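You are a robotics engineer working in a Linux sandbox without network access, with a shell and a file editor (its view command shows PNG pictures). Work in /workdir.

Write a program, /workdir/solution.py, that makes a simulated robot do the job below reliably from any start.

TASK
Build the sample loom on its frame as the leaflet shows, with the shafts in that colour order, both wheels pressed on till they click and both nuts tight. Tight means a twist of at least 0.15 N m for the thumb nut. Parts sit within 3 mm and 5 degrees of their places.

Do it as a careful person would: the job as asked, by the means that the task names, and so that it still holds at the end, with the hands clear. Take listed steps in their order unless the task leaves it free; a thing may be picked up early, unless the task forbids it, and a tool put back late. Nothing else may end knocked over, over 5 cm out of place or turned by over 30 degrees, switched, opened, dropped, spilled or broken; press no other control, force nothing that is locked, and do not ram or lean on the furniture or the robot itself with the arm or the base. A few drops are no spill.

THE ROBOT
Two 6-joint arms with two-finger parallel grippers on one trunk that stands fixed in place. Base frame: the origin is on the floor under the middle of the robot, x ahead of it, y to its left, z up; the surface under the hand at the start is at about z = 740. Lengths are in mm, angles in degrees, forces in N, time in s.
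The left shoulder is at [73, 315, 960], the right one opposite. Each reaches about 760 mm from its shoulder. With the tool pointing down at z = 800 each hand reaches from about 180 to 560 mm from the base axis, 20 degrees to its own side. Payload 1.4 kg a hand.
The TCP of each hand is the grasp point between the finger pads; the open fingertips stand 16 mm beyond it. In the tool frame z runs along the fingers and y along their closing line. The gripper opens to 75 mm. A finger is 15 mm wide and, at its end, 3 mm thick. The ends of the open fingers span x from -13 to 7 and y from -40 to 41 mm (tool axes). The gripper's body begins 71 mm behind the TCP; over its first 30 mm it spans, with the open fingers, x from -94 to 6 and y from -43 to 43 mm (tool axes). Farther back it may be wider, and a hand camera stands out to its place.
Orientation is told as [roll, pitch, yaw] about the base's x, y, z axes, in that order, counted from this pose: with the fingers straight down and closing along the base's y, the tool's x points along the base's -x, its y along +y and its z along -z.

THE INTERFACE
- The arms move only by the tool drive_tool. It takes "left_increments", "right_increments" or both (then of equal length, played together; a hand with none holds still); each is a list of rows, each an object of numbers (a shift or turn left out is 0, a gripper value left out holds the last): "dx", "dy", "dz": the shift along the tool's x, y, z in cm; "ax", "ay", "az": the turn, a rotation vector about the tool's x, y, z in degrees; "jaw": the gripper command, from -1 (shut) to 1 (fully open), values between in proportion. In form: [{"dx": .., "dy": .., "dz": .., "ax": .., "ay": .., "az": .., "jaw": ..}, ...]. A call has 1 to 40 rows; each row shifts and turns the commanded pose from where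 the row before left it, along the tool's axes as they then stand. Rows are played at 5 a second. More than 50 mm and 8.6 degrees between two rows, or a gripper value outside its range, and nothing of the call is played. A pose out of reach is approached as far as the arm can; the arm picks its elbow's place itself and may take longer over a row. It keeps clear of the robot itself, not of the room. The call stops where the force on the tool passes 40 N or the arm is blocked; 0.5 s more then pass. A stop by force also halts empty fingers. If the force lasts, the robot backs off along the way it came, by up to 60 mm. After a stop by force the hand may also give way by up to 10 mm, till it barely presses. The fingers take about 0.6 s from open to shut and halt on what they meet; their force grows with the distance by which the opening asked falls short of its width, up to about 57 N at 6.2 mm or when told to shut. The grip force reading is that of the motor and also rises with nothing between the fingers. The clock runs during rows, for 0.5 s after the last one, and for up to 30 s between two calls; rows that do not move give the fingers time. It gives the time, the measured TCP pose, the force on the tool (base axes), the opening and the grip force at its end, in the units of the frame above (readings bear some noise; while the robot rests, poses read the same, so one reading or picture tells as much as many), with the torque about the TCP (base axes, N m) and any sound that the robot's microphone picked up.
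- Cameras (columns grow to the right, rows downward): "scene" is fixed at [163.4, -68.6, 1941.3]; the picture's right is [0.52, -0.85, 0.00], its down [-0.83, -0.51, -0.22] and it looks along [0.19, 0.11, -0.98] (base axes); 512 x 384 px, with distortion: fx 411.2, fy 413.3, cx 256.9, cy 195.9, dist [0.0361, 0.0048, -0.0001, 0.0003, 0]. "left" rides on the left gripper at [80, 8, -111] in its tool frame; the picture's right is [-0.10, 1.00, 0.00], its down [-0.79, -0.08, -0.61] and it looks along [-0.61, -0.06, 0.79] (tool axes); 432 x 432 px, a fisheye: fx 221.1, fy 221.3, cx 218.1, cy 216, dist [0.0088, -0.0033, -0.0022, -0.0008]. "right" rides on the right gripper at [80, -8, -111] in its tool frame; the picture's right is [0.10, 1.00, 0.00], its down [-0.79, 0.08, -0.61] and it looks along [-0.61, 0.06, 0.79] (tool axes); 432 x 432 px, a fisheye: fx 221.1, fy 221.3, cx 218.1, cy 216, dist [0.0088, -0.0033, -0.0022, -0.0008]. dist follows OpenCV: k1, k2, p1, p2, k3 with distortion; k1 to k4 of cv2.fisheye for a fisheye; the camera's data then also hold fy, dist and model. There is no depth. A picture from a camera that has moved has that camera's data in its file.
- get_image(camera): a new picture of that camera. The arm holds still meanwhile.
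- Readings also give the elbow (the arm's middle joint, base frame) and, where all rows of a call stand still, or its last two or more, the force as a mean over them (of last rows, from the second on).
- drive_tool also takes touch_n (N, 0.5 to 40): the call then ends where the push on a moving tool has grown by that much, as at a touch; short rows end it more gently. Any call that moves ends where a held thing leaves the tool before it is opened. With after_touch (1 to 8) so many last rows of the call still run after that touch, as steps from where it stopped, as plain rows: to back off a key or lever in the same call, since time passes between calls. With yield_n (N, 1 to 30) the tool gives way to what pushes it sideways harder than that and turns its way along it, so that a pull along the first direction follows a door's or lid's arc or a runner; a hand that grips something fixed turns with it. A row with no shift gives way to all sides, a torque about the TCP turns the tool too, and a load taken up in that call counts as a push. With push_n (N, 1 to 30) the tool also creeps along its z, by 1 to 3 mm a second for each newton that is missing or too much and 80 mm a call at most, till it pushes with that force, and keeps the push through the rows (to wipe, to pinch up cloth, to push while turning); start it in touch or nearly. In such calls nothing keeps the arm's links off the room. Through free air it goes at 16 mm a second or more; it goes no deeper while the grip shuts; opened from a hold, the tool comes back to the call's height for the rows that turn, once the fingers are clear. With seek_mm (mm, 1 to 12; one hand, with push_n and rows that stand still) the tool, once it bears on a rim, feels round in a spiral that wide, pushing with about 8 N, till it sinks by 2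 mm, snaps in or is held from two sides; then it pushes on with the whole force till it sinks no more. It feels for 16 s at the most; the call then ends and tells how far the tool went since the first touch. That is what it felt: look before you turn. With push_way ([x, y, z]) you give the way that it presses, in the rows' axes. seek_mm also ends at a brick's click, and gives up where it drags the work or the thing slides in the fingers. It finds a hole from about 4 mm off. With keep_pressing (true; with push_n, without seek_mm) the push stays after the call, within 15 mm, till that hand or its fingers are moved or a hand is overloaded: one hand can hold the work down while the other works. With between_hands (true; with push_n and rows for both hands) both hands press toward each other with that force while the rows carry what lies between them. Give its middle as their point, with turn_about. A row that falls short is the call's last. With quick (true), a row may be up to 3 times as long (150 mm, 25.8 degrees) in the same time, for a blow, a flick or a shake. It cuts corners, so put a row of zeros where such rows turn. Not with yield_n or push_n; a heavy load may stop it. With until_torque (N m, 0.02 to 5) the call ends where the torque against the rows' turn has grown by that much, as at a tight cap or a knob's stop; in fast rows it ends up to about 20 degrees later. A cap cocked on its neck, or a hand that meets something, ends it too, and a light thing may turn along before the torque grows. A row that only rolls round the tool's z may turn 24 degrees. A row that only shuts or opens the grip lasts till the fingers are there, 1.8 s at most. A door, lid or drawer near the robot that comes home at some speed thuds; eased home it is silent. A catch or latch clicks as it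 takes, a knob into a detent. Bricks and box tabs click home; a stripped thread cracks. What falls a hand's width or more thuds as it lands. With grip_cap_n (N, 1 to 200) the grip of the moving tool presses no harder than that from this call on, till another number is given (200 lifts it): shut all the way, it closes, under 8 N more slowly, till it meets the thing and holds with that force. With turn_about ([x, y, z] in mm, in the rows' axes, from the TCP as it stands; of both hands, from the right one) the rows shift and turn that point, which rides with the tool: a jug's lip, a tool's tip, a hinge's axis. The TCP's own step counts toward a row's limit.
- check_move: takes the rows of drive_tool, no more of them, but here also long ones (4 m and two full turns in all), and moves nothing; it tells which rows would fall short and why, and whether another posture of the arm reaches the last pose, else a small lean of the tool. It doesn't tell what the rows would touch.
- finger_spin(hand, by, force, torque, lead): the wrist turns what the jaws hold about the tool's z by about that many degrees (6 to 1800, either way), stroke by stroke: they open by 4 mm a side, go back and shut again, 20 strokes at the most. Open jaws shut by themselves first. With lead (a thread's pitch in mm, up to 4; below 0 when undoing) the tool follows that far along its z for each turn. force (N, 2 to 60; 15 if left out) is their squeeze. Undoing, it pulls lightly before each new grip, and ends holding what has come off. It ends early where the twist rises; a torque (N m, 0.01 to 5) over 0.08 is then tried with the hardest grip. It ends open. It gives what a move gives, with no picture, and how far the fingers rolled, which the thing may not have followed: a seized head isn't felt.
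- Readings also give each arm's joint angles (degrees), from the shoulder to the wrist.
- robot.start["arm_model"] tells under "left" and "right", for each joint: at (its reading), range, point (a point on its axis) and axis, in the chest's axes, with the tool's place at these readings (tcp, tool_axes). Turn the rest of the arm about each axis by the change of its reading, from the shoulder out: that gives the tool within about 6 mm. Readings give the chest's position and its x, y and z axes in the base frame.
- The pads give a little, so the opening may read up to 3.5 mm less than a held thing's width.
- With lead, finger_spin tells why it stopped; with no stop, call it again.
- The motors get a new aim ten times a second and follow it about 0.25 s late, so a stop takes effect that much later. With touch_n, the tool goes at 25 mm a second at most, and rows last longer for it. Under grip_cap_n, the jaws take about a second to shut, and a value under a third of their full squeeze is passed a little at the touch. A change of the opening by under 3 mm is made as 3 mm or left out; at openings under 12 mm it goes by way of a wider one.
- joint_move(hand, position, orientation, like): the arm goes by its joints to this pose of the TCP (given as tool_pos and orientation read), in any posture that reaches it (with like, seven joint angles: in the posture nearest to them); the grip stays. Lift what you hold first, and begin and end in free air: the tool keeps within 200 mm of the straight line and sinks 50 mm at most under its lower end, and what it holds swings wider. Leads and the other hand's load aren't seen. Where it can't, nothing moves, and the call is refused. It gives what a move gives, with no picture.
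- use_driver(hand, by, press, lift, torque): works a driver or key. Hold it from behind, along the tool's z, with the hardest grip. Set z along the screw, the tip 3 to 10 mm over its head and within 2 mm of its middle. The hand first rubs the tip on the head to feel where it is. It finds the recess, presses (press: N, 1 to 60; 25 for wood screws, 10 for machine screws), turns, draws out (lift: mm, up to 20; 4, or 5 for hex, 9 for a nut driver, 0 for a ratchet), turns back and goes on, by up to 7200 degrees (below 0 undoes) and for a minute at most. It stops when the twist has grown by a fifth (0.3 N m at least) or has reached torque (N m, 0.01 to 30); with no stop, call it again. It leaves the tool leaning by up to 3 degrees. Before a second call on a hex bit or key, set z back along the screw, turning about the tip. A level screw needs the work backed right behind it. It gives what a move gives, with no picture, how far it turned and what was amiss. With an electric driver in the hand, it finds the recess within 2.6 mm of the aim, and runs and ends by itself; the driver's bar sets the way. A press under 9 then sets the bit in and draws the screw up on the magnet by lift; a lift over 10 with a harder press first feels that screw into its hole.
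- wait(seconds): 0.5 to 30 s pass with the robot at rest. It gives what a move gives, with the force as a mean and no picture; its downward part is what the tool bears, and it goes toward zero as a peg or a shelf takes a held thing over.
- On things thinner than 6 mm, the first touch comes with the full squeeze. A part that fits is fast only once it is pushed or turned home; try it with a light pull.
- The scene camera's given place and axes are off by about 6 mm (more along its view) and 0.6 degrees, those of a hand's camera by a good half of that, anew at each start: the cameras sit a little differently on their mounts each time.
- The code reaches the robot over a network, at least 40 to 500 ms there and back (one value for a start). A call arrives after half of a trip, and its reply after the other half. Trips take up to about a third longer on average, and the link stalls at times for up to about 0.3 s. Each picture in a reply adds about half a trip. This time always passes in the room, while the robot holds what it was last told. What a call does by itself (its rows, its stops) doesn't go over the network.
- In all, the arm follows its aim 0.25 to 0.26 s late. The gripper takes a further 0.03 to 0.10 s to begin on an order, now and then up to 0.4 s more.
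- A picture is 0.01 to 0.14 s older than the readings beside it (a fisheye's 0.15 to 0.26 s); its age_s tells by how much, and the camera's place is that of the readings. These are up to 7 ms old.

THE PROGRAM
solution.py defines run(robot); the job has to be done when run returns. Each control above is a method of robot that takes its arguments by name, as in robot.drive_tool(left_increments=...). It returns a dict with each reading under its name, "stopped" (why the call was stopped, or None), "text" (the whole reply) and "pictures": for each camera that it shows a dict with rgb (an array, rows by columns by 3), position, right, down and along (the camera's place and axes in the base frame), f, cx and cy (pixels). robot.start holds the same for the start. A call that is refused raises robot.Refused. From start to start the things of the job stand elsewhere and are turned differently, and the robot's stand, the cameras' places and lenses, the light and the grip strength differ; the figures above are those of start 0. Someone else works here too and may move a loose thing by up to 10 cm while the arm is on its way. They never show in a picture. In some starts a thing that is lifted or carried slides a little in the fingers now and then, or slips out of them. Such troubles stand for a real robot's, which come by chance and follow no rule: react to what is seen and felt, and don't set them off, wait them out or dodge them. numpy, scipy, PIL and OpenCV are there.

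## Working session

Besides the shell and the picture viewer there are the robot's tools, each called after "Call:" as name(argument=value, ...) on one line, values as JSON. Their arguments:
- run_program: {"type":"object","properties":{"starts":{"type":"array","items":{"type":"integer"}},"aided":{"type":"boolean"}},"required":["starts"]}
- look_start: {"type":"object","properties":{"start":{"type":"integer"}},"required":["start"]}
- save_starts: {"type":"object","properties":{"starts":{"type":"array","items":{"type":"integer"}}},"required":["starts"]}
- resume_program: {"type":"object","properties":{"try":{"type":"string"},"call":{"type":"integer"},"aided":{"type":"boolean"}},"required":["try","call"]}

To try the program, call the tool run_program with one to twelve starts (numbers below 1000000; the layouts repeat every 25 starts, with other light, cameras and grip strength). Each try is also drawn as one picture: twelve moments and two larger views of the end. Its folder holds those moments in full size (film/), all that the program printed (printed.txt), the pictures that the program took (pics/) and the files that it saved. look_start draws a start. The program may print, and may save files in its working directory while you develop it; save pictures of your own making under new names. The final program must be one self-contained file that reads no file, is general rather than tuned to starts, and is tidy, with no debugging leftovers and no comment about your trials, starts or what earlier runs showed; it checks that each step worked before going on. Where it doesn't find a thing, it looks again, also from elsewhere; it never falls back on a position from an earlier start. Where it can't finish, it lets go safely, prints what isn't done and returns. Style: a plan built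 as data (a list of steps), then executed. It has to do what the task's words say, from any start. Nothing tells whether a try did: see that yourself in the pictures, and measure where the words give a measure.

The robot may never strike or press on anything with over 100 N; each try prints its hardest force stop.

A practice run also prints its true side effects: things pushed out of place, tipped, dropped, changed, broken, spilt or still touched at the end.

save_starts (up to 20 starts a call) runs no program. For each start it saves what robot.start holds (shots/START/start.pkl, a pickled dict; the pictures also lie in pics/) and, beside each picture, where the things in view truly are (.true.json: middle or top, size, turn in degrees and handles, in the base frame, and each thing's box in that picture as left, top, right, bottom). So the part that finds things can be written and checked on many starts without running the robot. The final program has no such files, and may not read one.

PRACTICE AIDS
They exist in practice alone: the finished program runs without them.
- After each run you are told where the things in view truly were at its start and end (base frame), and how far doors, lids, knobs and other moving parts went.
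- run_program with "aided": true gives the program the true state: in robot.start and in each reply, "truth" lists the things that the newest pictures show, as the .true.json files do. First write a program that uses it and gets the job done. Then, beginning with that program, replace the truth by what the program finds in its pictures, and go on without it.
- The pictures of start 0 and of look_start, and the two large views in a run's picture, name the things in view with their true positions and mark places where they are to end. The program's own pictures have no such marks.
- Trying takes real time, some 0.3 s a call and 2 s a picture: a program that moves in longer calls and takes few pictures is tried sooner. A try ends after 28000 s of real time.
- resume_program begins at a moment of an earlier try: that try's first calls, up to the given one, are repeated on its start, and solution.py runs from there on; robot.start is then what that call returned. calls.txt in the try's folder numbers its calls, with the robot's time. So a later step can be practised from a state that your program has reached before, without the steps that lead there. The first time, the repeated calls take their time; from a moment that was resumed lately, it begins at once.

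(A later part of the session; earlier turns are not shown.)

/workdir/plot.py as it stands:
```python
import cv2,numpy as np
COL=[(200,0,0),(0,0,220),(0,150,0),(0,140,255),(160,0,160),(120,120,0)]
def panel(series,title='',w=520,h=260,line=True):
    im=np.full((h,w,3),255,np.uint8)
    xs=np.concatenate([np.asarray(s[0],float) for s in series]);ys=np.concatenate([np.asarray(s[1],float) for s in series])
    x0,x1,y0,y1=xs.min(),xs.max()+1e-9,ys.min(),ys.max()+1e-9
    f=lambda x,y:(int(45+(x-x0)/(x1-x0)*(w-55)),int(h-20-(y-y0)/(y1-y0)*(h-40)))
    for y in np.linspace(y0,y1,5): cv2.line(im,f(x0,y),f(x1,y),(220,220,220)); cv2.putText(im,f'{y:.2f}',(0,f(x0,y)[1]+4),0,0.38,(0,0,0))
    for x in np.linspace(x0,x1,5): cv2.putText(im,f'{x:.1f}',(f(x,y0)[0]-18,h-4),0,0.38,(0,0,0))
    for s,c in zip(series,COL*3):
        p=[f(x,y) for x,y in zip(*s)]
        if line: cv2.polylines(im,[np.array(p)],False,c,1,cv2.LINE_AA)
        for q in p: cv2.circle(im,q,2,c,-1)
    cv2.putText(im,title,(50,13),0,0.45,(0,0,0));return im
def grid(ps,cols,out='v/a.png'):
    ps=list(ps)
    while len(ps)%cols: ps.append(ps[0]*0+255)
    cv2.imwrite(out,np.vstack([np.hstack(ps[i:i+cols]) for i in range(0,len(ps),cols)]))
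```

```bash
cd /workdir && cat pm.py dims.json && cat e1.py && cat a2.py
```

```text
import sys; sys.path.insert(0,'/workdir/src')
from vis import *
import json,os
D=dict(f_z0=0,t_z0=0,f_len=160,f_in=101,f_out=125,f_h=72,f_blk=137,f_top=96,f_px=148.5,f_py=113,f_pr=4,f_ph=14,f_s0=103,f_s1=117,f_sz=50,
 f_m0=-76,f_m1=-60,f_M0=-6,f_M1=46,f_my0=108.5,f_my1=117.5,f_b0=-90,f_b1=-30,f_b2=42,f_b3=102,f_bz=20,
 t_x0=-143,t_x1=235,t_y=147,t_rim=5,t_h=14,t_fl=8,t_c0=-136,t_c1=-34,t_cy0=104,t_cy1=120,t_ch=28,t_cs=7.5,t_rz=27,t_tz=18,t_topx=178,t_capx=105,
 r_r=14,r_l=99,r_cr=15,r_cl=84,r_ar=6,r_a1=127,r_a0=-128,r_sr=4.5,r_s=-140,
 b_hy=113,b_hr=4.6,c_h=18,c_hy=117,c_hr=4.5,c_kx=7,c_ky=40,k_wx=37,k_wy=88,k_hy=113,k_hr=3.5,
 p_top=181,p_sh=38,p_g0=4.5,p_g1=13.5,p_g2=22.5,p_g3=31.5,p_gy=-4,p_sy=0,p_sr=2.5,
 a_top=132,a_sh=38,a_g=4.5,a_gy=-4,a_py=4,a_pr=3.5,
 s_t=4,s_h=101,s_bar=12,s_side=12,s_bot=12,s_st=8,s_sx=4,s_kz=166,s_kw=14,s_y0=69,s_y1=23,s_y2=-23,s_y3=-69,
 d_bar=10,d_side=12,
 g_x0=-30,g_x1=300,g_y0=-168,g_y1=120,g_rim=5,g_h=14,g_fl=8,g_cx0=-12,g_cx1=180,g_cy0=76,g_cy1=96,g_ch=38,g_px=246,g_py0=88,g_py1=-77,g_ay0=33,g_ay1=-22,
 g_sx=34,g_sy0=-90,g_sy1=101,g_sh=36,g_wx0=21,g_wx1=98,g_wy=-140,g_wz=32,g_nx=180,g_ny=-140,n_r=13,n_h=10,n_z=12,n_hr=3,w_hr=5)
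if os.path.exists('/workdir/dims.json'): D.update(json.load(open('/workdir/dims.json')))
def tray_base(x,y,rim,h,fl,z0):
    return [box('tray',x,y,(z0,fl)),box('tray',(x[0],x[0]+rim),y,(fl,h)),box('tray',(x[1]-rim,x[1]),y,(fl,h)),
            box('tray',x,(y[0],y[0]+rim),(fl,h)),box('tray',x,(y[1]-rim,y[1]),(fl,h))]
def solids(D):
    class d: pass
    d.__dict__
    for k,v in D.items(): setattr(d,k,v)
    S={}
    f=[]
    for s in (-1,1):
        y=(s*d.f_in,s*d.f_out)
        f+=[box('wood',both(d.f_len),y,(d.f_z0,d.f_sz))]
        f+=[box('wood',x,y,(d.f_sz,d.f_h)) for x in ((-d.f_len,-d.f_s1),(-d.f_s0,d.f_m0),(d.f_m1,d.f_M0),(d.f_M1,d.f_s0),(d.f_s1,d.f_len))]
        for x in ((d.f_m0,d.f_m1),(d.f_M0,d.f_M1)):
            f+=[box('wood',x,(s*d.f_in,s*d.f_my0),(d.f_sz,d.f_h)),box('wood',x,(s*d.f_my1,s*d.f_out),(d.f_sz,d.f_h)),box('hole',x,(s*d.f_my0,s*d.f_my1),(d.f_sz,d.f_h-0.1))]
        for e in (-1,1):
            f+=[box('wood',(e*d.f_blk,e*d.f_len),y,(d.f_h,d.f_top)),rod('peg',2,(e*d.f_px,s*d.f_py),d.f_pr,(d.f_top,d.f_top+d.f_ph))]
    f+=[box('wood',x,both(d.f_in),(d.f_z0,d.f_bz)) for x in ((d.f_b0,d.f_b1),(d.f_b2,d.f_b3))]
    S['frame']=f
    t=tray_base((d.t_x0,d.t_x1),both(d.t_y),d.t_rim,d.t_h,d.t_fl,d.t_z0)
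    for s in (-1,1):
        t+=[box('tray',x,(s*d.t_cy0,s*d.t_cy1),(d.t_fl,d.t_ch)) for x in ((d.t_c0,-115-d.t_cs),(-115+d.t_cs,-55-d.t_cs),(-55+d.t_cs,d.t_c1))]
    S['tray']=t
    S['roller']=[rod('cloth',1,(0,0),d.r_cr,both(d.r_cl)),rod('wood',1,(0,0),d.r_r,both(d.r_l)),rod('steel',1,(0,0),d.r_ar,(d.r_a0,d.r_a1)),rod('steel',1,(0,0),d.r_sr,(d.r_s,d.r_a0))]
    S['beam']=[box('wood',both(11),both(125),(0,18))]+[rod('hole',2,(0,y),d.b_hr,(-0.1,18.1)) for y in both(d.b_hy)]
    S['cap']=[box('dark',both(12),both(128),(0,d.c_h)),box('dark',both(d.c_kx),both(d.c_ky),(d.c_h,34))]+[rod('hole',2,(0,y),d.c_hr,(-0.1,d.c_h+0.1)) for y in both(d.c_hy)]
    S['top']=[box('wood',(s*d.k_wx,s*51),both(128),(0,12)) for s in (-1,1)]+[box('wood',both(d.k_wx),(s*d.k_wy,s*128),(0,12)) for s in (-1,1)]+[rod('hole',2,(0,y),d.k_hr,(-0.1,12.1)) for y in both(d.k_hy)]
    z=(d.p_sh,d.p_top)
    S['post']=[box('wood',both(44),(d.p_gy,12),z)]+[box('wood',x,(-12,d.p_gy),z) for x in ((-44,-d.p_g3),(-d.p_g2,-d.p_g1),both(d.p_g0),(d.p_g1,d.p_g2),(d.p_g3,44))]+[rod('steel',2,(0,d.p_sy),d.p_sr,(d.p_top,205))]
    z=(d.a_sh,d.a_top)
    S['arm']=[box('dark',both(13),(d.a_gy,12),z)]+[box('dark',(s*d.a_g,s*13),(-12,d.a_gy),z) for s in (-1,1)]+[rod('peg',2,(0,d.a_py),d.a_pr,(d.a_top,144))]
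    def sash(c,t,h,bar,side,bot):
        return [box(c,both(t),both(108),(h-bar,h)),box(c,both(t),both(108),(0,bot)),box(c,both(t),(108-side,108),(bot,h-bar)),box(c,both(t),(-108,side-108),(bot,h-bar)),box('wires',both(0.3),both(108-side),(bot,h-bar))]
    for c,y in zip(('red','yellow','green','blue'),(d.s_y0,d.s_y1,d.s_y2,d.s_y3)):
        S[c]=sash(c,d.s_t,d.s_h,d.s_bar,d.s_side,d.s_bot)+[box(c,both(d.s_sx),(y-d.s_st,y+d.s_st),(d.s_h,d.s_kz)),box(c,both(7),(y-d.s_kw,y+d.s_kw),(d.s_kz,188))]
    S['reed']=sash('black',4,93,d.d_bar,d.d_side,d.d_bar)
    S['wheel']=[rod('black',1,(0,0),24,both(9))]
    S['nut']=[rod('brass',2,(0,0),d.n_r,(0,d.n_h)),rod('hole',2,(0,0),d.n_hr,(0,d.n_h+0.1))]
    S['rack']=tray_base((d.g_x0,d.g_x1),(d.g_y0,d.g_y1),d.g_rim,d.g_h,d.g_fl,d.t_z0)+[box('tray',(d.g_cx0,d.g_cx1),(s*d.g_cy0,s*d.g_cy1),(d.g_fl,d.g_ch)) for s in (-1,1)]+[box('tray',(d.g_px-d.g_sx,d.g_px+d.g_sx),(d.g_sy0,d.g_sy1),(d.g_fl,d.g_sh))]
    B=[('frame','frame',yawed(0,0,0)),('tray','tray',yawed(0,0,0)),('rack','rack',yawed(0,0,0))]
    B+=[('roller','tray',yawed(x,0,d.t_rz)) for x in (-115,-55)]+[('beam','tray',yawed(x,0,d.t_fl)) for x in (0,52)]+[('cap','tray',yawed(d.t_capx,0,d.t_fl)),('top','tray',yawed(d.t_topx,0,d.t_tz))]
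    B+=[('reed','rack',yawed(0,0,12))]+[(c,'rack',yawed(42*i+42,0,12)) for i,c in enumerate(('red','yellow','green','blue'))]
    B+=[('post','rack',yawed(d.g_px,d.g_py0,0)),('post','rack',yawed(d.g_px,d.g_py1,0,180)),('arm','rack',yawed(d.g_px,d.g_ay0,0)),('arm','rack',yawed(d.g_px,d.g_ay1,0,180))]
    B+=[('wheel','rack',yawed(x,d.g_wy,d.g_wz)) for x in (d.g_wx0,d.g_wx1)]+[('nut','rack',yawed(d.g_nx,d.g_ny,d.n_z))]
    return S,B
def handmask(h):
    def f(p):
        m=np.zeros((432,432),np.uint8)
        P=np.array([[152,182],[160,182],[157,283],[208,286],[208,315],[262,315],[264,188],[274,188],[350,275],[350,300],[315,345],[290,432],[140,432],[95,340],[62,292],[72,262]])
        if h=='left': P=np.c_[434-P[:,0],P[:,1]]
        cv2.fillPoly(m,[P],1); return cv2.dilate(m,np.ones((11,11)))>0
    return f
def overlay(p,edges,res=None,s=3,w=None):
    im=cv2.resize(np.ascontiguousarray(p.rgb[:,:,::-1]),None,fx=s,fy=s,interpolation=cv2.INTER_CUBIC)
    for i,q in enumerate(edges['pixel']):
        c=(255,255,0) if w is None else ((0,255,0) if w[i]>0.4 else (255,0,255))
        cv2.circle(im,tuple(np.round((q+0.5)*s-0.5).astype(int).tolist()),1,c,-1)
    return im[:int(330*s)][::-1,::-1]
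{"f_z0": 4.214349989626633, "t_z0": -1.1468945963201, "f_len": 159.60935164916938, "f_in": 100.806521051446, "f_out": 124.80855040548276, "f_h": 75.0000502861846, "f_blk": 138.14552843320945, "f_top": 100.14471321725834, "f_px": 148.60558526769682, "f_py": 112.80780824877084, "f_pr": 3.146466715698645, "f_ph": 13.962485367282687, "f_s0": 103.77629785424048, "f_s1": 118.04130701051399, "f_sz": 52.00225098470203, "f_m0": -77.170485320482, "f_m1": -62.23761337518536, "f_M0": -7.113905106429128, "f_M1": 43.6318676429274, "f_my0": 108.53313513948005, "f_my1": 117.35353719301628, "f_b0": -89.17703499083076, "f_b1": -29.705053998382088, "f_b2": 41.916797312468695, "f_b3": 100.87014382365912, "f_bz": 24.50022491569835, "t_x0": -146.39086567592878, "t_x1": 238.32831641421134, "t_y": 150.06252881275114, "t_rim": 5.74935175578614, "t_h": 11.964824892183389, "t_fl": 8.000100796013257, "t_c0": -138.52569906503064, "t_c1": -36.11409910637805, "t_cy0": 105.33068255265046, "t_cy1": 120.88182726560393, "t_ch": 29.89879799960435, "t_cs": 6.301789872069986, "t_rz": 26.999968026563213, "t_tz": 17.99990687568634, "t_topx": 177.9999991799765, "t_capx": 104.99999891715487, "r_r": 13.57556791319303, "r_l": 101.7930493484885, "r_cr": 15.18138364003642, "r_cl": 87.05546219877681, "r_ar": 5.429235385281844, "r_a1": 127.03512539577733, "r_a0": -126.14779827092039, "r_sr": 2.87542896115011, "r_s": -139.55025282704756, "b_hy": 113.09827712512353, "b_hr": 4.324615058788249, "c_h": 17.794329203339018, "c_hy": 117.02002618910024, "c_hr": 4.093263901214601, "c_kx": 6.0190312060132, "c_ky": 38.15716796195278, "k_wx": 37.87081746083739, "k_wy": 87.16968751983615, "k_hy": 112.98213704711956, "k_hr": 3.7557282825594895, "p_top": 181.0947782863719, "p_sh": 36.275173851370376, "p_g0": 4.580726626031679, "p_g1":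 13.504878597797852, "p_g2": 22.786562800126756, "p_g3": 31.662224229055596, "p_gy": 5.614752910537672, "p_sy": -0.14717473538152254, "p_sr": 2.019415937368764, "a_top": 130.99500714770952, "a_sh": 37.231146028278246, "a_g": 4.396379948096619, "a_gy": 3.833742107437126, "a_py": 3.9323801625475743, "a_pr": 2.7750766933766657, "s_t": 3.7687472505144197, "s_h": 100.10199360047088, "s_bar": 13.413429739603714, "s_side": 11.857153865572876, "s_bot": 22.44177368872687, "s_st": 7.855165291677117, "s_sx": 3.692233578752364, "s_kz": 164.1148630892487, "s_kw": 11.976950489437685, "s_y0": 66.41181093496509, "s_y1": 22.011859212520612, "s_y2": -21.902350546926716, "s_y3": -65.84816142579213, "d_bar": 13.898194244502337, "d_side": 12.156190660788628, "g_x0": -27.080628603284683, "g_x1": 303.163332421149, "g_y0": -167.30017649470923, "g_y1": 123.4168267165541, "g_rim": 6.134856488197725, "g_h": 11.80147970345603, "g_fl": 8.000036583381538, "g_cx0": -17.174451521116502, "g_cx1": 184.9540654817671, "g_cy0": 80.23990751337607, "g_cy1": 99.92859291739543, "g_ch": 37.695524472837214, "g_px": 246.00002806875196, "g_py0": 88.00014433279175, "g_py1": -77.0000648477493, "g_ay0": 32.99996731543275, "g_ay1": -22.000038632634688, "g_sx": 32.81382470090685, "g_sy0": -94.94469029604974, "g_sy1": 106.50748802086916, "g_sh": 35.3510546901596, "g_wx0": 21.000012801355954, "g_wx1": 101.21459151738755, "g_wy": -140.0000817418614, "g_wz": 31.999945958800613, "g_nx": 182.99248237176604, "g_ny": -140.22064081669566, "n_r": 13.226591067665767, "n_h": 11.0392147220415, "n_z": 12.49520992914283, "n_hr": 3.5233920355985853, "w_hr": 5.0}import pickle
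def ori(T): return Rotation.from_matrix(T[:3,:3]@POINTING_DOWN.T).as_euler('xyz',degrees=True).tolist()
def tl(p,yaw,tilt): return pose(p,rot(Z*yaw*DEG)@rot(Y*-tilt*DEG)@POINTING_DOWN)
def run(robot):
    LOG=[];G=[];rng=np.random.default_rng(0)
    def jm(h,T):
        try: return robot.joint_move(hand=h,position=T[:3,3].tolist(),orientation=ori(T))
        except robot.Refused as e: print('refused',h,T[:3,3])
    def pic(h,into):
        r=robot.wait(seconds=0.6); into.append((h,r,robot.get_image(camera=h)['pictures'][h]))
    jm('right',tl((330,-100,1010),90,60))
    for yaw,tilt in ((0,0),(-90,10),(0,60)):
        jm('left',tl((360,110,990),yaw,tilt)); pic('right',G)
    jm('left',tl((300,450,1020),0,20))
    jm('right',tl((450,-560,800),0,60))
    for j in (1,0.33,-0.33,-1):
        robot.drive_tool(right_increments=[{'jaw':j}]*3); pic('right',G)
    robot.drive_tool(right_increments=[{'jaw':1}]*3)
    jm('right',tl((350,-450,1000),0,30))
    for h in ('right','left'):
        n=0
        while n<26:
            p=(rng.uniform(300,600),rng.uniform(-330,-60) if h=='right' else rng.uniform(-130,150),rng.uniform(930,1020) if h=='right' else rng.uniform(1030,1100))
            T=tl(p,rng.uniform(-70,90)*SIDE[h],rng.uniform(0,60))
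            if inverse(h,T)[1]<5: continue
            ax=T[:3,2];hit=T[:3,3]+T[:3,0]*80+ax*(780-T[2,3])/ax[2]
            if np.linalg.norm(hit[:2]-(432,-100 if h=='right' else 0))>170: continue
            if jm(h,T): pic(h,LOG); n+=1
        jm(h,tl((300,-450*SIDE[h],1030),0,25))
    pickle.dump(LOG,open('log.pkl','wb'));pickle.dump(G,open('grip.pkl','wb'))
from a1 import *
from ortho import campose
from scipy.optimize import least_squares
np.set_printoptions(precision=2,suppress=True,linewidth=200)
L=pickle.load(open('runs/006_start3/log.pkl','rb'));C,FX=pickle.load(open('fit.pkl','rb'))
def grav(h,q):
    *lk,t=link_poses(h,q);s=SIDE[h]
    com=[apply(lk[1],(0,0,132)),apply(lk[2],(130,0,55)),apply(lk[3],(60,0,30)),apply(lk[4],(20,0,0)),apply(lk[5],(75,0,-10))];m=[1.3,.95,.45,.35,.75]
    ax=[l[:3,:3]@a for l,a in zip(lk,(Z*s,Y,Y,Y,-Z*s,X*s))]
    return np.array([sum(m[i]*9.81e-3*np.cross(com[i]-lk[j][:3,3],-Z)@ax[j] for i in range(5) if i+1>=j) for j in range(6)])
for h in SIDE:
    idx=[i for i in range(len(L)) if L[i][0]==h and i not in (24,25,26,6,41)]
    Q=[readq(h,L[i][1]) for i in idx];G=[grav(h,q) for q in Q]
    M=[inv(forward(h,q))@campose(L[i][2]) for q,i in zip(Q,idx)];print(h,'mount',M[0][:3,3],np.array([offset(M[0],m) for m in M]).std(0)*[1,1,1,57,57,57]);M=M[0]
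    prev=[np.sign(Q[k]-Q[max(k-1,0)]) for k in range(len(Q))]
    for name,use in (('offs',(0,0,0)),('flex',(1,0,0)),('flex+signG',(1,1,0)),('flex+dir',(1,0,1))):
        def res(x,raw=False):
            o=[]
            for q,g,i,p in zip(Q,G,idx,prev):
                T=yawed(x[12],x[13],x[14],x[15])@nudged(forward(h,q+(x[:6]+use[0]*x[16:22]*g+use[1]*x[22:28]*np.tanh(g/.1)+use[2]*x[22:28]*p)*DEG)@M,x[6:12]*[1,1,1,DEG,DEG,DEG])
                # compare 200 mm ahead of the camera
                a=T@pose((0,0,200));b=C[i]@pose((0,0,200))
                o.append(np.r_[a[:3,3]-b[:3,3],rotvec(a[:3,:3]@b[:3,:3].T)/DEG])
            o=np.array(o)
            if raw: return o
            return np.r_[(o/[.5,.5,.5,.15,.15,.15]).ravel(),x/np.r_[[3]*6,[3]*3,[.4]*3,[1.5,1.5,1,.1],[.5]*6,[.3]*6]]
        r=least_squares(res,np.zeros(28),loss='soft_l1');x=r.x
        print(name,'rms',res(x,True).std(0),'\n   off',x[:6],'mount',x[6:12],'glob',x[12:16],'flex',x[16:22],x[22:])
```

View /workdir/start0/pics/000_scene.png

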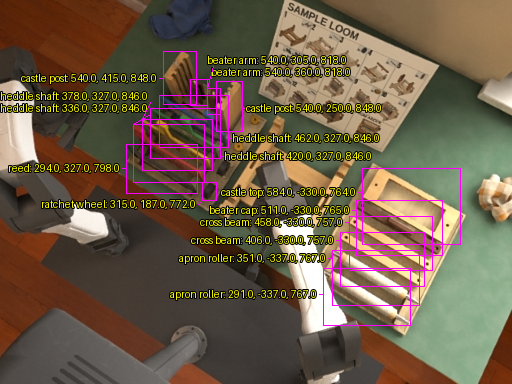

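```bash
cd /workdir && cat fitdims.py a1.py sheet.py ortho.py && ls v | head -50 && ls shots/3 shots/3/pics && python3 -c "
import json
d=json.load(open('shots/3/pics/000_scene.true.json'))
print(json.dumps(d)[:2500])"
```

```text
from pm import *
import pickle,time
def softpick(off,suit,cur,sg,floor=0.03):
    e=off-cur[:,None]; l=suit*np.exp(-0.5*(e/sg)**2); s=l.sum(1)
    return (l*e).sum(1)/(s+1e-9), s/(s+floor)
L=pickle.load(open('runs/006_start3/log.pkl','rb'))
if os.path.exists('fit.pkl'): C,FX=pickle.load(open('fit.pkl','rb'))
else:
    C,_=pickle.load(open('runs/006_start3/sfm.pkl','rb'))
    FX=dict(frame=yawed(434,-103,740),tray=yawed(404,-446,740),rack=yawed(284,240,740,-0.7))
use=[i for i in range(len(L)) if i not in (24,25,26,6,41)]
K=np.zeros((2,4))
def lens(i):
    p=dict(L[i][2]);k=K[int(L[i][0]=='right')];p['f']+=k[0];p['fy']+=k[0];p['cx']+=k[1];p['cy']+=k[2];p['dist']=p['dist']+np.array([k[3]/200,0,0,0]);return p
KNOWN=dict(t_fl=8,t_rz=27,t_tz=18,g_wz=32,t_topx=178,t_capx=105,g_px=246,g_py0=88,g_py1=-77,g_ay0=33,g_ay1=-22,g_wx0=21,g_wy=-140,g_fl=8)
D.update(KNOWN)
keys=list(D);D0=dict(D)
for sg,free in eval(sys.argv[1]):
    t0=time.time()
    P={i:Picture(lens(i),handmask(L[i][0])) for i in use}
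    S,B=solids(D); SH={k:Shape(v) for k,v in S.items()}
    var=[]
    for k in keys:
        S2,B2=solids({**D,k:D[k]+0.01})
        var.append([(np.array([s[2] for s in S2[b[0]]])-np.array([s[2] for s in S[b[0]]]),b[2][:3,:3].T@(b2[2]-b[2])[:3,3]) for b,b2 in zip(B,B2)])
    dS=[np.array([v[n][0] for v in var])*100 for n in range(len(B))]; dT=[np.array([v[n][1] for v in var])*100 for n in range(len(B))]
    bodies=[(SH[s],FX[f]@T) for s,f,T in B]
    nk=len(keys);N=nk+9+6*len(use)+8;rows=[]
    for ii,i in enumerate(use):
        E=visible_edges(P[i],C[i],bodies,range(len(B)))
        off,suit=edge_candidates(P[i],E,max(3,int(3*sg)))
        J=np.zeros((len(off),nk+15))
        for n,(sh,T) in enumerate(bodies):
            pk=np.flatnonzero(E['body']==n)
            if not len(pk): continue
            r,j=edge_rows(P[i],inv(C[i])@T,E,pk); g=j[:,:3]; row=E['row'][pk]; k=row[:,0].astype(int)
            dp=dS[n][:,k,0]*(1-row[:,1:4])+dS[n][:,k,1]*row[:,1:4]+dT[n][:,None]
            J[pk,:nk]=(dp*g).sum(2).T
            gw=g@T[:3,:3].T; pw=apply(T,E['point'][pk]); f=list(FX).index(B[n][1])
            J[pk,nk+3*f:nk+3*f+3]=np.c_[gw[:,:2],np.cross(pw-FX[B[n][1]][:3,3],gw)[:,2]]
            J[pk,nk+9:]=-np.c_[gw,np.cross(pw-C[i][:3,3],gw)]
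        q=E['pixel']-P[i].centre;qn=(q*E['normal']).sum(1);J=np.c_[J,qn/221,E['normal'],qn*(q*q).sum(1)/221**2/200]
        rows.append((np.r_[np.arange(nk+9),nk+9+6*ii+np.arange(6),N-8+4*(L[i][0]=='right')+np.arange(4)],J,off,suit,E['range']))
    x=np.zeros(N)
    for it in range(4):
        pr=np.r_[[1/(3 if free else 0.001)**2]*nk,[1/25,1/25,1/.02**2]*3,([1/25]*3+[1/.02**2]*3)*len(use),[1/4]*8]
        pr[[keys.index(k) for k in KNOWN]]=1e6
        pr[nk+3:nk+6]=1e6
        H=np.diag(pr);g=-pr*x;st=[];sw=[]
        for ix,J,off,suit,rg in rows:
            e,w=softpick(off,suit,J@x[ix],sg); st.append(np.sqrt((w*e*e).sum()/w.sum())); sw.append(w.mean()); w=w/sg**2/4
            H[np.ix_(ix,ix)]+=J.T@(J*w[:,None]);g[ix]+=J.T@(w*e)
        x+=np.linalg.solve(H,g)*1.3
    for k,v in zip(keys,x): D[k]+=v
    for f,k in enumerate(FX): e=x[nk+3*f:nk+3*f+3]; FX[k]=pose(FX[k][:3,3]+[e[0],e[1],0],rot(Z*e[2])@FX[k][:3,:3])
    for ii,i in enumerate(use): e=x[nk+9+6*ii:][:6]; C[i]=pose(C[i][:3,3]+e[:3],rot(e[3:])@C[i][:3,:3])
    K+=x[-8:].reshape(2,4)
    print(K.round(2).ravel(),sg,np.mean(st).round(3),np.mean(sw).round(3),round(time.time()-t0,1))
sd=np.sqrt(np.diag(np.linalg.inv(H)))
print('  '.join(f'{k}={D[k]:.1f}'+('?' if sd[i]>0.25 else '') for i,k in enumerate(keys)))
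for k,T in FX.items(): print(k,T[:3,3].round(1),(rotvec(T[:3,:3])[2]/DEG).round(2))
json.dump(D,open('dims.json','w'));pickle.dump((C,FX),open('fit.pkl','wb'))
import sys; sys.path.insert(0,'/workdir/src')
from kin import *
from plot import *
import pickle
def readq(h,r):
    q=np.delete(r[h+'_joint angles'],2)*DEG
    T=pose(r[h+'_tool_pos'],Rotation.from_euler('xyz',r[h+'_orientation'],degrees=True).as_matrix()@POINTING_DOWN);F=forward(h,q)
    e=np.r_[T[:3,3]-F[:3,3],rotvec(T[:3,:3]@F[:3,:3].T)];w=np.r_[[1/.1]*3,[1/(.04*DEG)]*3]
    A=np.vstack([jacobian(h,q)*w[:,None],np.eye(6)/(.04*DEG)])
    return q+np.linalg.lstsq(A,np.r_[e*w,np.zeros(6)],rcond=None)[0]
if __name__=='__main__':
    D=[]
    for f in ('007_start3','007_start28'):
        L=pickle.load(open(f'runs/{f}/log.pkl','rb'))
        for h in ('right','left'):
            qc=np.array([l[0][h] for l in L]);q=np.array([readq(h,l[1]) for l in L])
            tau=np.array([jacobian(h,a).T@np.r_[np.array(l[1][h+'_wrist_force'])/1000,l[1][h+'_torque']] for a,l in zip(q,L)])
            D.append(((qc-qc[0])/DEG,(q-qc[0])/DEG,tau))
            print(f,h,[round(np.polyfit((qc-q)[:,j],tau[:,j],1)[0],1) for j in range(6)])
    n=48
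    grid([panel([(c[:n,j],q[:n,j]) for c,q,t in D],f'joint {j}: actual vs cmd') for j in range(6)]+[panel([(np.diff(q[n:,j]),(c-q)[n+1:,j]) for c,q,t in D],f'joint {j}: cmd-actual vs step',line=False) for j in range(6)],3)
import sys,pickle,cv2,numpy as np
def sheet(ims,cols,s=1,labels=None,out='v/a.png'):
    o=[]
    for i,im in enumerate(ims):
        im=cv2.resize(np.ascontiguousarray(im),None,fx=s,fy=s,interpolation=cv2.INTER_CUBIC)
        if labels is not None: cv2.putText(im,str(labels[i]),(4,22),0,0.7,(0,255,255),2)
        o.append(im)
    while len(o)%cols: o.append(o[0]*0)
    cv2.imwrite(out,np.vstack([np.hstack(o[i:i+cols]) for i in range(0,len(o),cols)]))
if __name__=='__main__':
    L=pickle.load(open(sys.argv[1],'rb')); idx=eval(sys.argv[2]); cols=int(sys.argv[3]); s=float(sys.argv[4])
    sheet([L[i][2]['rgb'][:330,:,::-1][::-1,::-1] for i in idx],cols,s,list(idx),sys.argv[5] if len(sys.argv)>5 else 'v/a.png')
import sys; sys.path.insert(0,'/workdir/src')
from vis import *
import pickle
def campose(p): return pose(p['position'],Rotation.from_matrix(np.array([p['right'],p['down'],p['along']]).T).as_matrix())
def ortho(p,cam,T,axes,r0,r1,level,s=3,grid=10):
    """plane view in body T: axes=(i,j) horizontal / vertical axis; r0,r1 ranges"""
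    P=Picture(p); i,j=axes;k=3-i-j
    u=np.arange(r0[0],r0[1],np.sign(r0[1]-r0[0])/s); v=np.arange(r1[0],r1[1],np.sign(r1[1]-r1[0])/s)
    G=np.zeros((len(v),len(u),3));G[...,i]=u;G[...,j]=v[:,None];G[...,k]=level
    uv=P.project(apply(inv(cam)@T,G)).astype(np.float32)
    im=cv2.remap(np.ascontiguousarray(P.rgb[:,:,::-1]),uv[...,0],uv[...,1],cv2.INTER_CUBIC)
    o=im.copy()
    for a in range(int(np.ceil(min(r0)/grid))*grid,int(max(r0))+1,grid):
        x=int(round(abs(a-r0[0])*s)); cv2.line(o,(x,0),(x,len(v)),(255,255,0),1)
        if a%(2*grid)==0: cv2.putText(im,str(a),(x+1,12),0,0.4,(255,255,255),1);cv2.putText(o,str(a),(x+1,12),0,0.4,(255,255,255),1)
    for a in range(int(np.ceil(min(r1)/grid))*grid,int(max(r1))+1,grid):
        y=int(round(abs(a-r1[0])*s)); cv2.line(o,(0,y),(len(u),y),(255,255,0),1)
        if a%(2*grid)==0: cv2.putText(im,str(a),(1,y-1),0,0.4,(255,255,255),1);cv2.putText(o,str(a),(1,y-1),0,0.4,(255,255,255),1)
    return cv2.addWeighted(im,0.7,o,0.3,0)
a.png
all.png
b.png
c.png
s0.png
shots/3:
pics
start.pkl

shots/3/pics:
000_left.json
000_left.png
000_left.true.json
000_right.json
000_right.png
000_right.true.json
000_scene.json
000_scene.png
000_scene.true.json
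{"time_s": 0.0, "things": [{"name": "heddle shaft", "centre": [326.0, 240.0, 846.0], "size": [216.0, 14.0, 188.0], "yaw": -91.0, "tilt": 0, "foot_top_z": [752.0, 940.0], "box": [124, 219, 208, 252]}, {"name": "heddle shaft", "centre": [368.0, 239.0, 846.0], "size": [216.0, 14.0, 188.0], "yaw": -91.0, "tilt": 0, "foot_top_z": [752.0, 940.0], "box": [120, 206, 203, 236]}, {"name": "heddle shaft", "centre": [410.0, 238.0, 846.0], "size": [216.0, 14.0, 188.0], "yaw": -91.0, "tilt": 0, "foot_top_z": [752.0, 940.0], "box": [117, 189, 199, 225]}, {"name": "heddle shaft", "centre": [452.0, 238.0, 846.0], "size": [216.0, 14.0, 188.0], "yaw": -91.0, "tilt": 0, "foot_top_z": [752.0, 940.0], "box": [114, 169, 196, 212]}, {"name": "reed", "centre": [284.0, 240.0, 798.0], "size": [216.0, 8.0, 93.0], "yaw": -91.0, "tilt": 0, "foot_top_z": [752.0, 845.0], "box": [128, 235, 212, 267]}, {"name": "castle post", "centre": [531.0, 324.0, 848.0], "size": [24.0, 88.0, 193.0], "yaw": -91.0, "tilt": 0, "foot_top_z": [752.0, 945.0], "box": [99, 149, 131, 198]}, {"name": "beater arm", "centre": [531.0, 269.0, 818.0], "size": [24.0, 26.0, 132.0], "yaw": -91.0, "tilt": 0, "foot_top_z": [752.0, 884.0], "box": [128, 161, 147, 182]}, {"name": "castle post", "centre": [529.0, 159.0, 848.0], "size": [24.0, 88.0, 193.0], "yaw": 89.0, "tilt": 0, "foot_top_z": [752.0, 945.0], "box": [160, 131, 186, 181]}, {"name": "beater arm", "centre": [530.0, 214.0, 818.0], "size": [24.0, 26.0, 132.0], "yaw": 89.0, "tilt": 0, "foot_top_z": [752.0, 884.0], "box": [147, 155, 164, 177]}, {"name": "apron roller", "centre": [289.0, -451.0, 767.0], "size": [30.0, 30.0, 267.0], "yaw": -180.0, "tilt": 90, "foot_top_z": [749.0, 785.0], "box": [355, 162, 440, 193]}, {"name": "cross beam", "centre": [404.0, -445.0, 757.0], "size":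 [250.0, 22.0, 18.0], "yaw": -90.0, "tilt": 0, "foot_top_z": [748.0, 766.0], "box": [340, 130, 418, 162]}, {"name": "apron roller", "centre": [349.0, -451.0, 767.0], "size": [30.0, 30.0, 267.0], "yaw": -180.0, "tilt": 90, "foot_top_z": [749.0, 785.0], "box": [347, 145, 431, 175]}, {"name": "cross beam", "centre": [456.0, -445.0, 757.0], "size": [250.0, 22.0, 18.0], "yaw": -90.0, "tilt": 0, "foot_top_z": [748.0, 766.0], "box": [333, 119, 398, 147]}, {"name": "beater cap", "centre": [509.0, -445.0, 765.0], "size": [256.0, 24.0, 34.0], "yaw": -90.0, "tilt": 0, "foot_top_z": [748.0, 782.0], "box": [326, 100, 405, 133]}, {"name": "castle top", "centre": [582.0, -445.0, 764.0], "size": [256.0, 102
```

```bash
cd /workdir && python3 sheet.py runs/010_start3/log.pkl "[0,5,10,30,35,40]" 3 1.2 v/a.png && ls runs/00[456]_start3 runs/005_start3/pics | head -60; python3 -c "
import pickle
L=pickle.load(open('runs/006_start3/log.pkl','rb'))
for i,(h,r,p) in enumerate(L): print(i,h,[round(x) for x in r[h+'_tool_pos']],[round(x) for x in r[h+'_orientation']])
"
```

```text
runs/004_start3:
calls.txt
film
film.png
pics
printed.txt
solution.py

runs/005_start3:
calls.txt
film
film.png
log.pkl
pics
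printed.txt
solution.py

runs/005_start3/pics:
000_left.json
000_left.png
000_right.json
000_right.png
000_scene.json
000_scene.png
002_right.json
002_right.png
004_right.json
004_right.png
010_right.json
010_right.png
012_right.json
012_right.png
015_right.json
015_right.png
018_right.json
018_right.png
021_right.json
021_right.png

runs/006_start3:
calls.txt
film
film.png
log.pkl
pics
printed.txt
sfm.pkl
solution.py
0 right [365, -446, 952] [0, 0, 0]
1 right [366, -556, 841] [0, 1, 0]
2 right [371, -342, 838] [0, 0, 0]
3 right [471, -560, 844] [-1, 0, 0]
4 right [470, -343, 835] [0, 1, 0]
5 right [562, -444, 835] [0, -10, 0]
6 right [332, -538, 827] [25, 0, 90]
7 right [497, -502, 853] [0, 0, 90]
8 right [350, -399, 848] [-1, 0, -89]
9 right [499, -402, 882] [0, 0, -80]
10 right [331, -560, 827] [0, -29, -1]
11 right [398, -446, 893] [0, -30, 0]
12 right [381, -115, 936] [1, -1, 0]
13 right [372, -222, 900] [0, 0, 0]
14 right [448, -223, 882] [0, 0, 0]
15 right [368, -8, 902] [0, 0, 1]
16 right [446, -9, 894] [0, -10, 0]
17 right [350, -230, 899] [1, -19, 90]
18 right [448, -229, 902] [0, -20, 90]
19 right [539, -230, 903] [0, -20, 90]
20 right [342, -80, 898] [1, -20, 90]
21 right [448, -80, 902] [0, -20, 90]
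22 right [538, -77, 905] [0, -21, 61]
23 right [332, -115, 899] [0, -29, 0]
24 right [696, -231, 923] [0, -55, 0]
25 right [701, -288, 910] [0, -56, 0]
26 right [689, -290, 864] [0, -45, 0]
27 left [330, 332, 1015] [0, -9, 0]
28 left [379, 241, 1020] [0, -10, 0]
29 left [475, 238, 1022] [-1, -20, 0]
30 left [577, 236, 1014] [-1, -30, 0]
31 left [403, 96, 999] [-1, -10, 0]
32 left [497, 77, 1006] [-1, -21, 0]
33 left [404, 72, 897] [0, 0, 0]
34 left [497, 67, 904] [0, -10, 0]
35 left [406, 100, 1024] [1, -11, -59]
36 left [405, 329, 1006] [1, -19, -90]
37 left [496, 201, 1012] [0, -20, 45]
38 left [403, 201, 1008] [0, -10, 80]
39 left [397, 449, 1000] [0, -19, -60]
40 left [402, 431, 906] [0, -29, -80]
41 left [528, 433, 904] [1, -30, -70]
42 left [407, 471, 1004] [2, -21, -61]
43 left [301, 240, 1002] [0, -40, 0]
```

View /workdir/v/a.png

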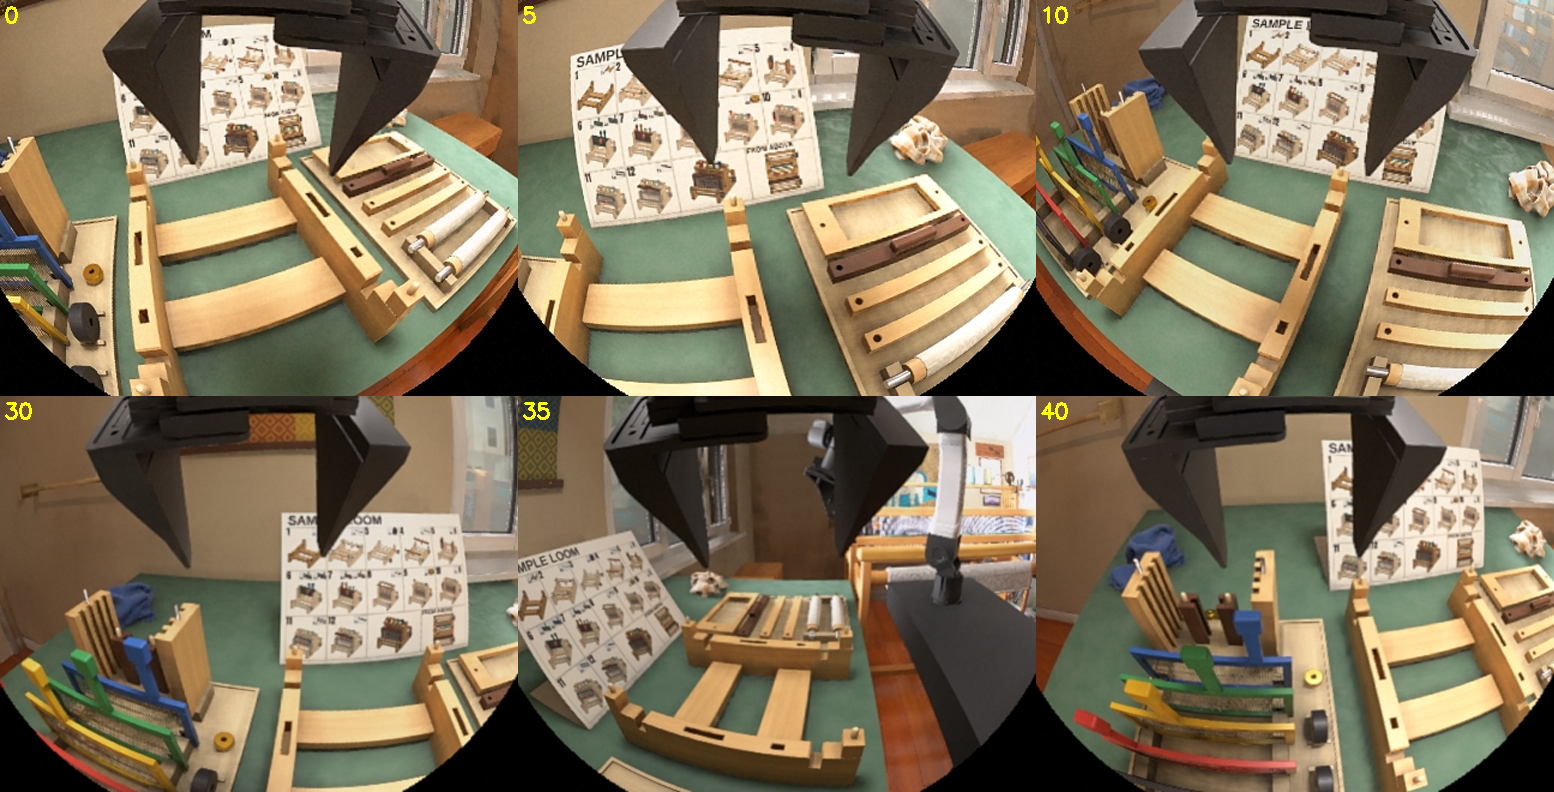

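```bash
cd /workdir && python3 sheet.py runs/006_start3/log.pkl "[24,26]" 2 2.2 v/a.png
```

```text
(no output)
```

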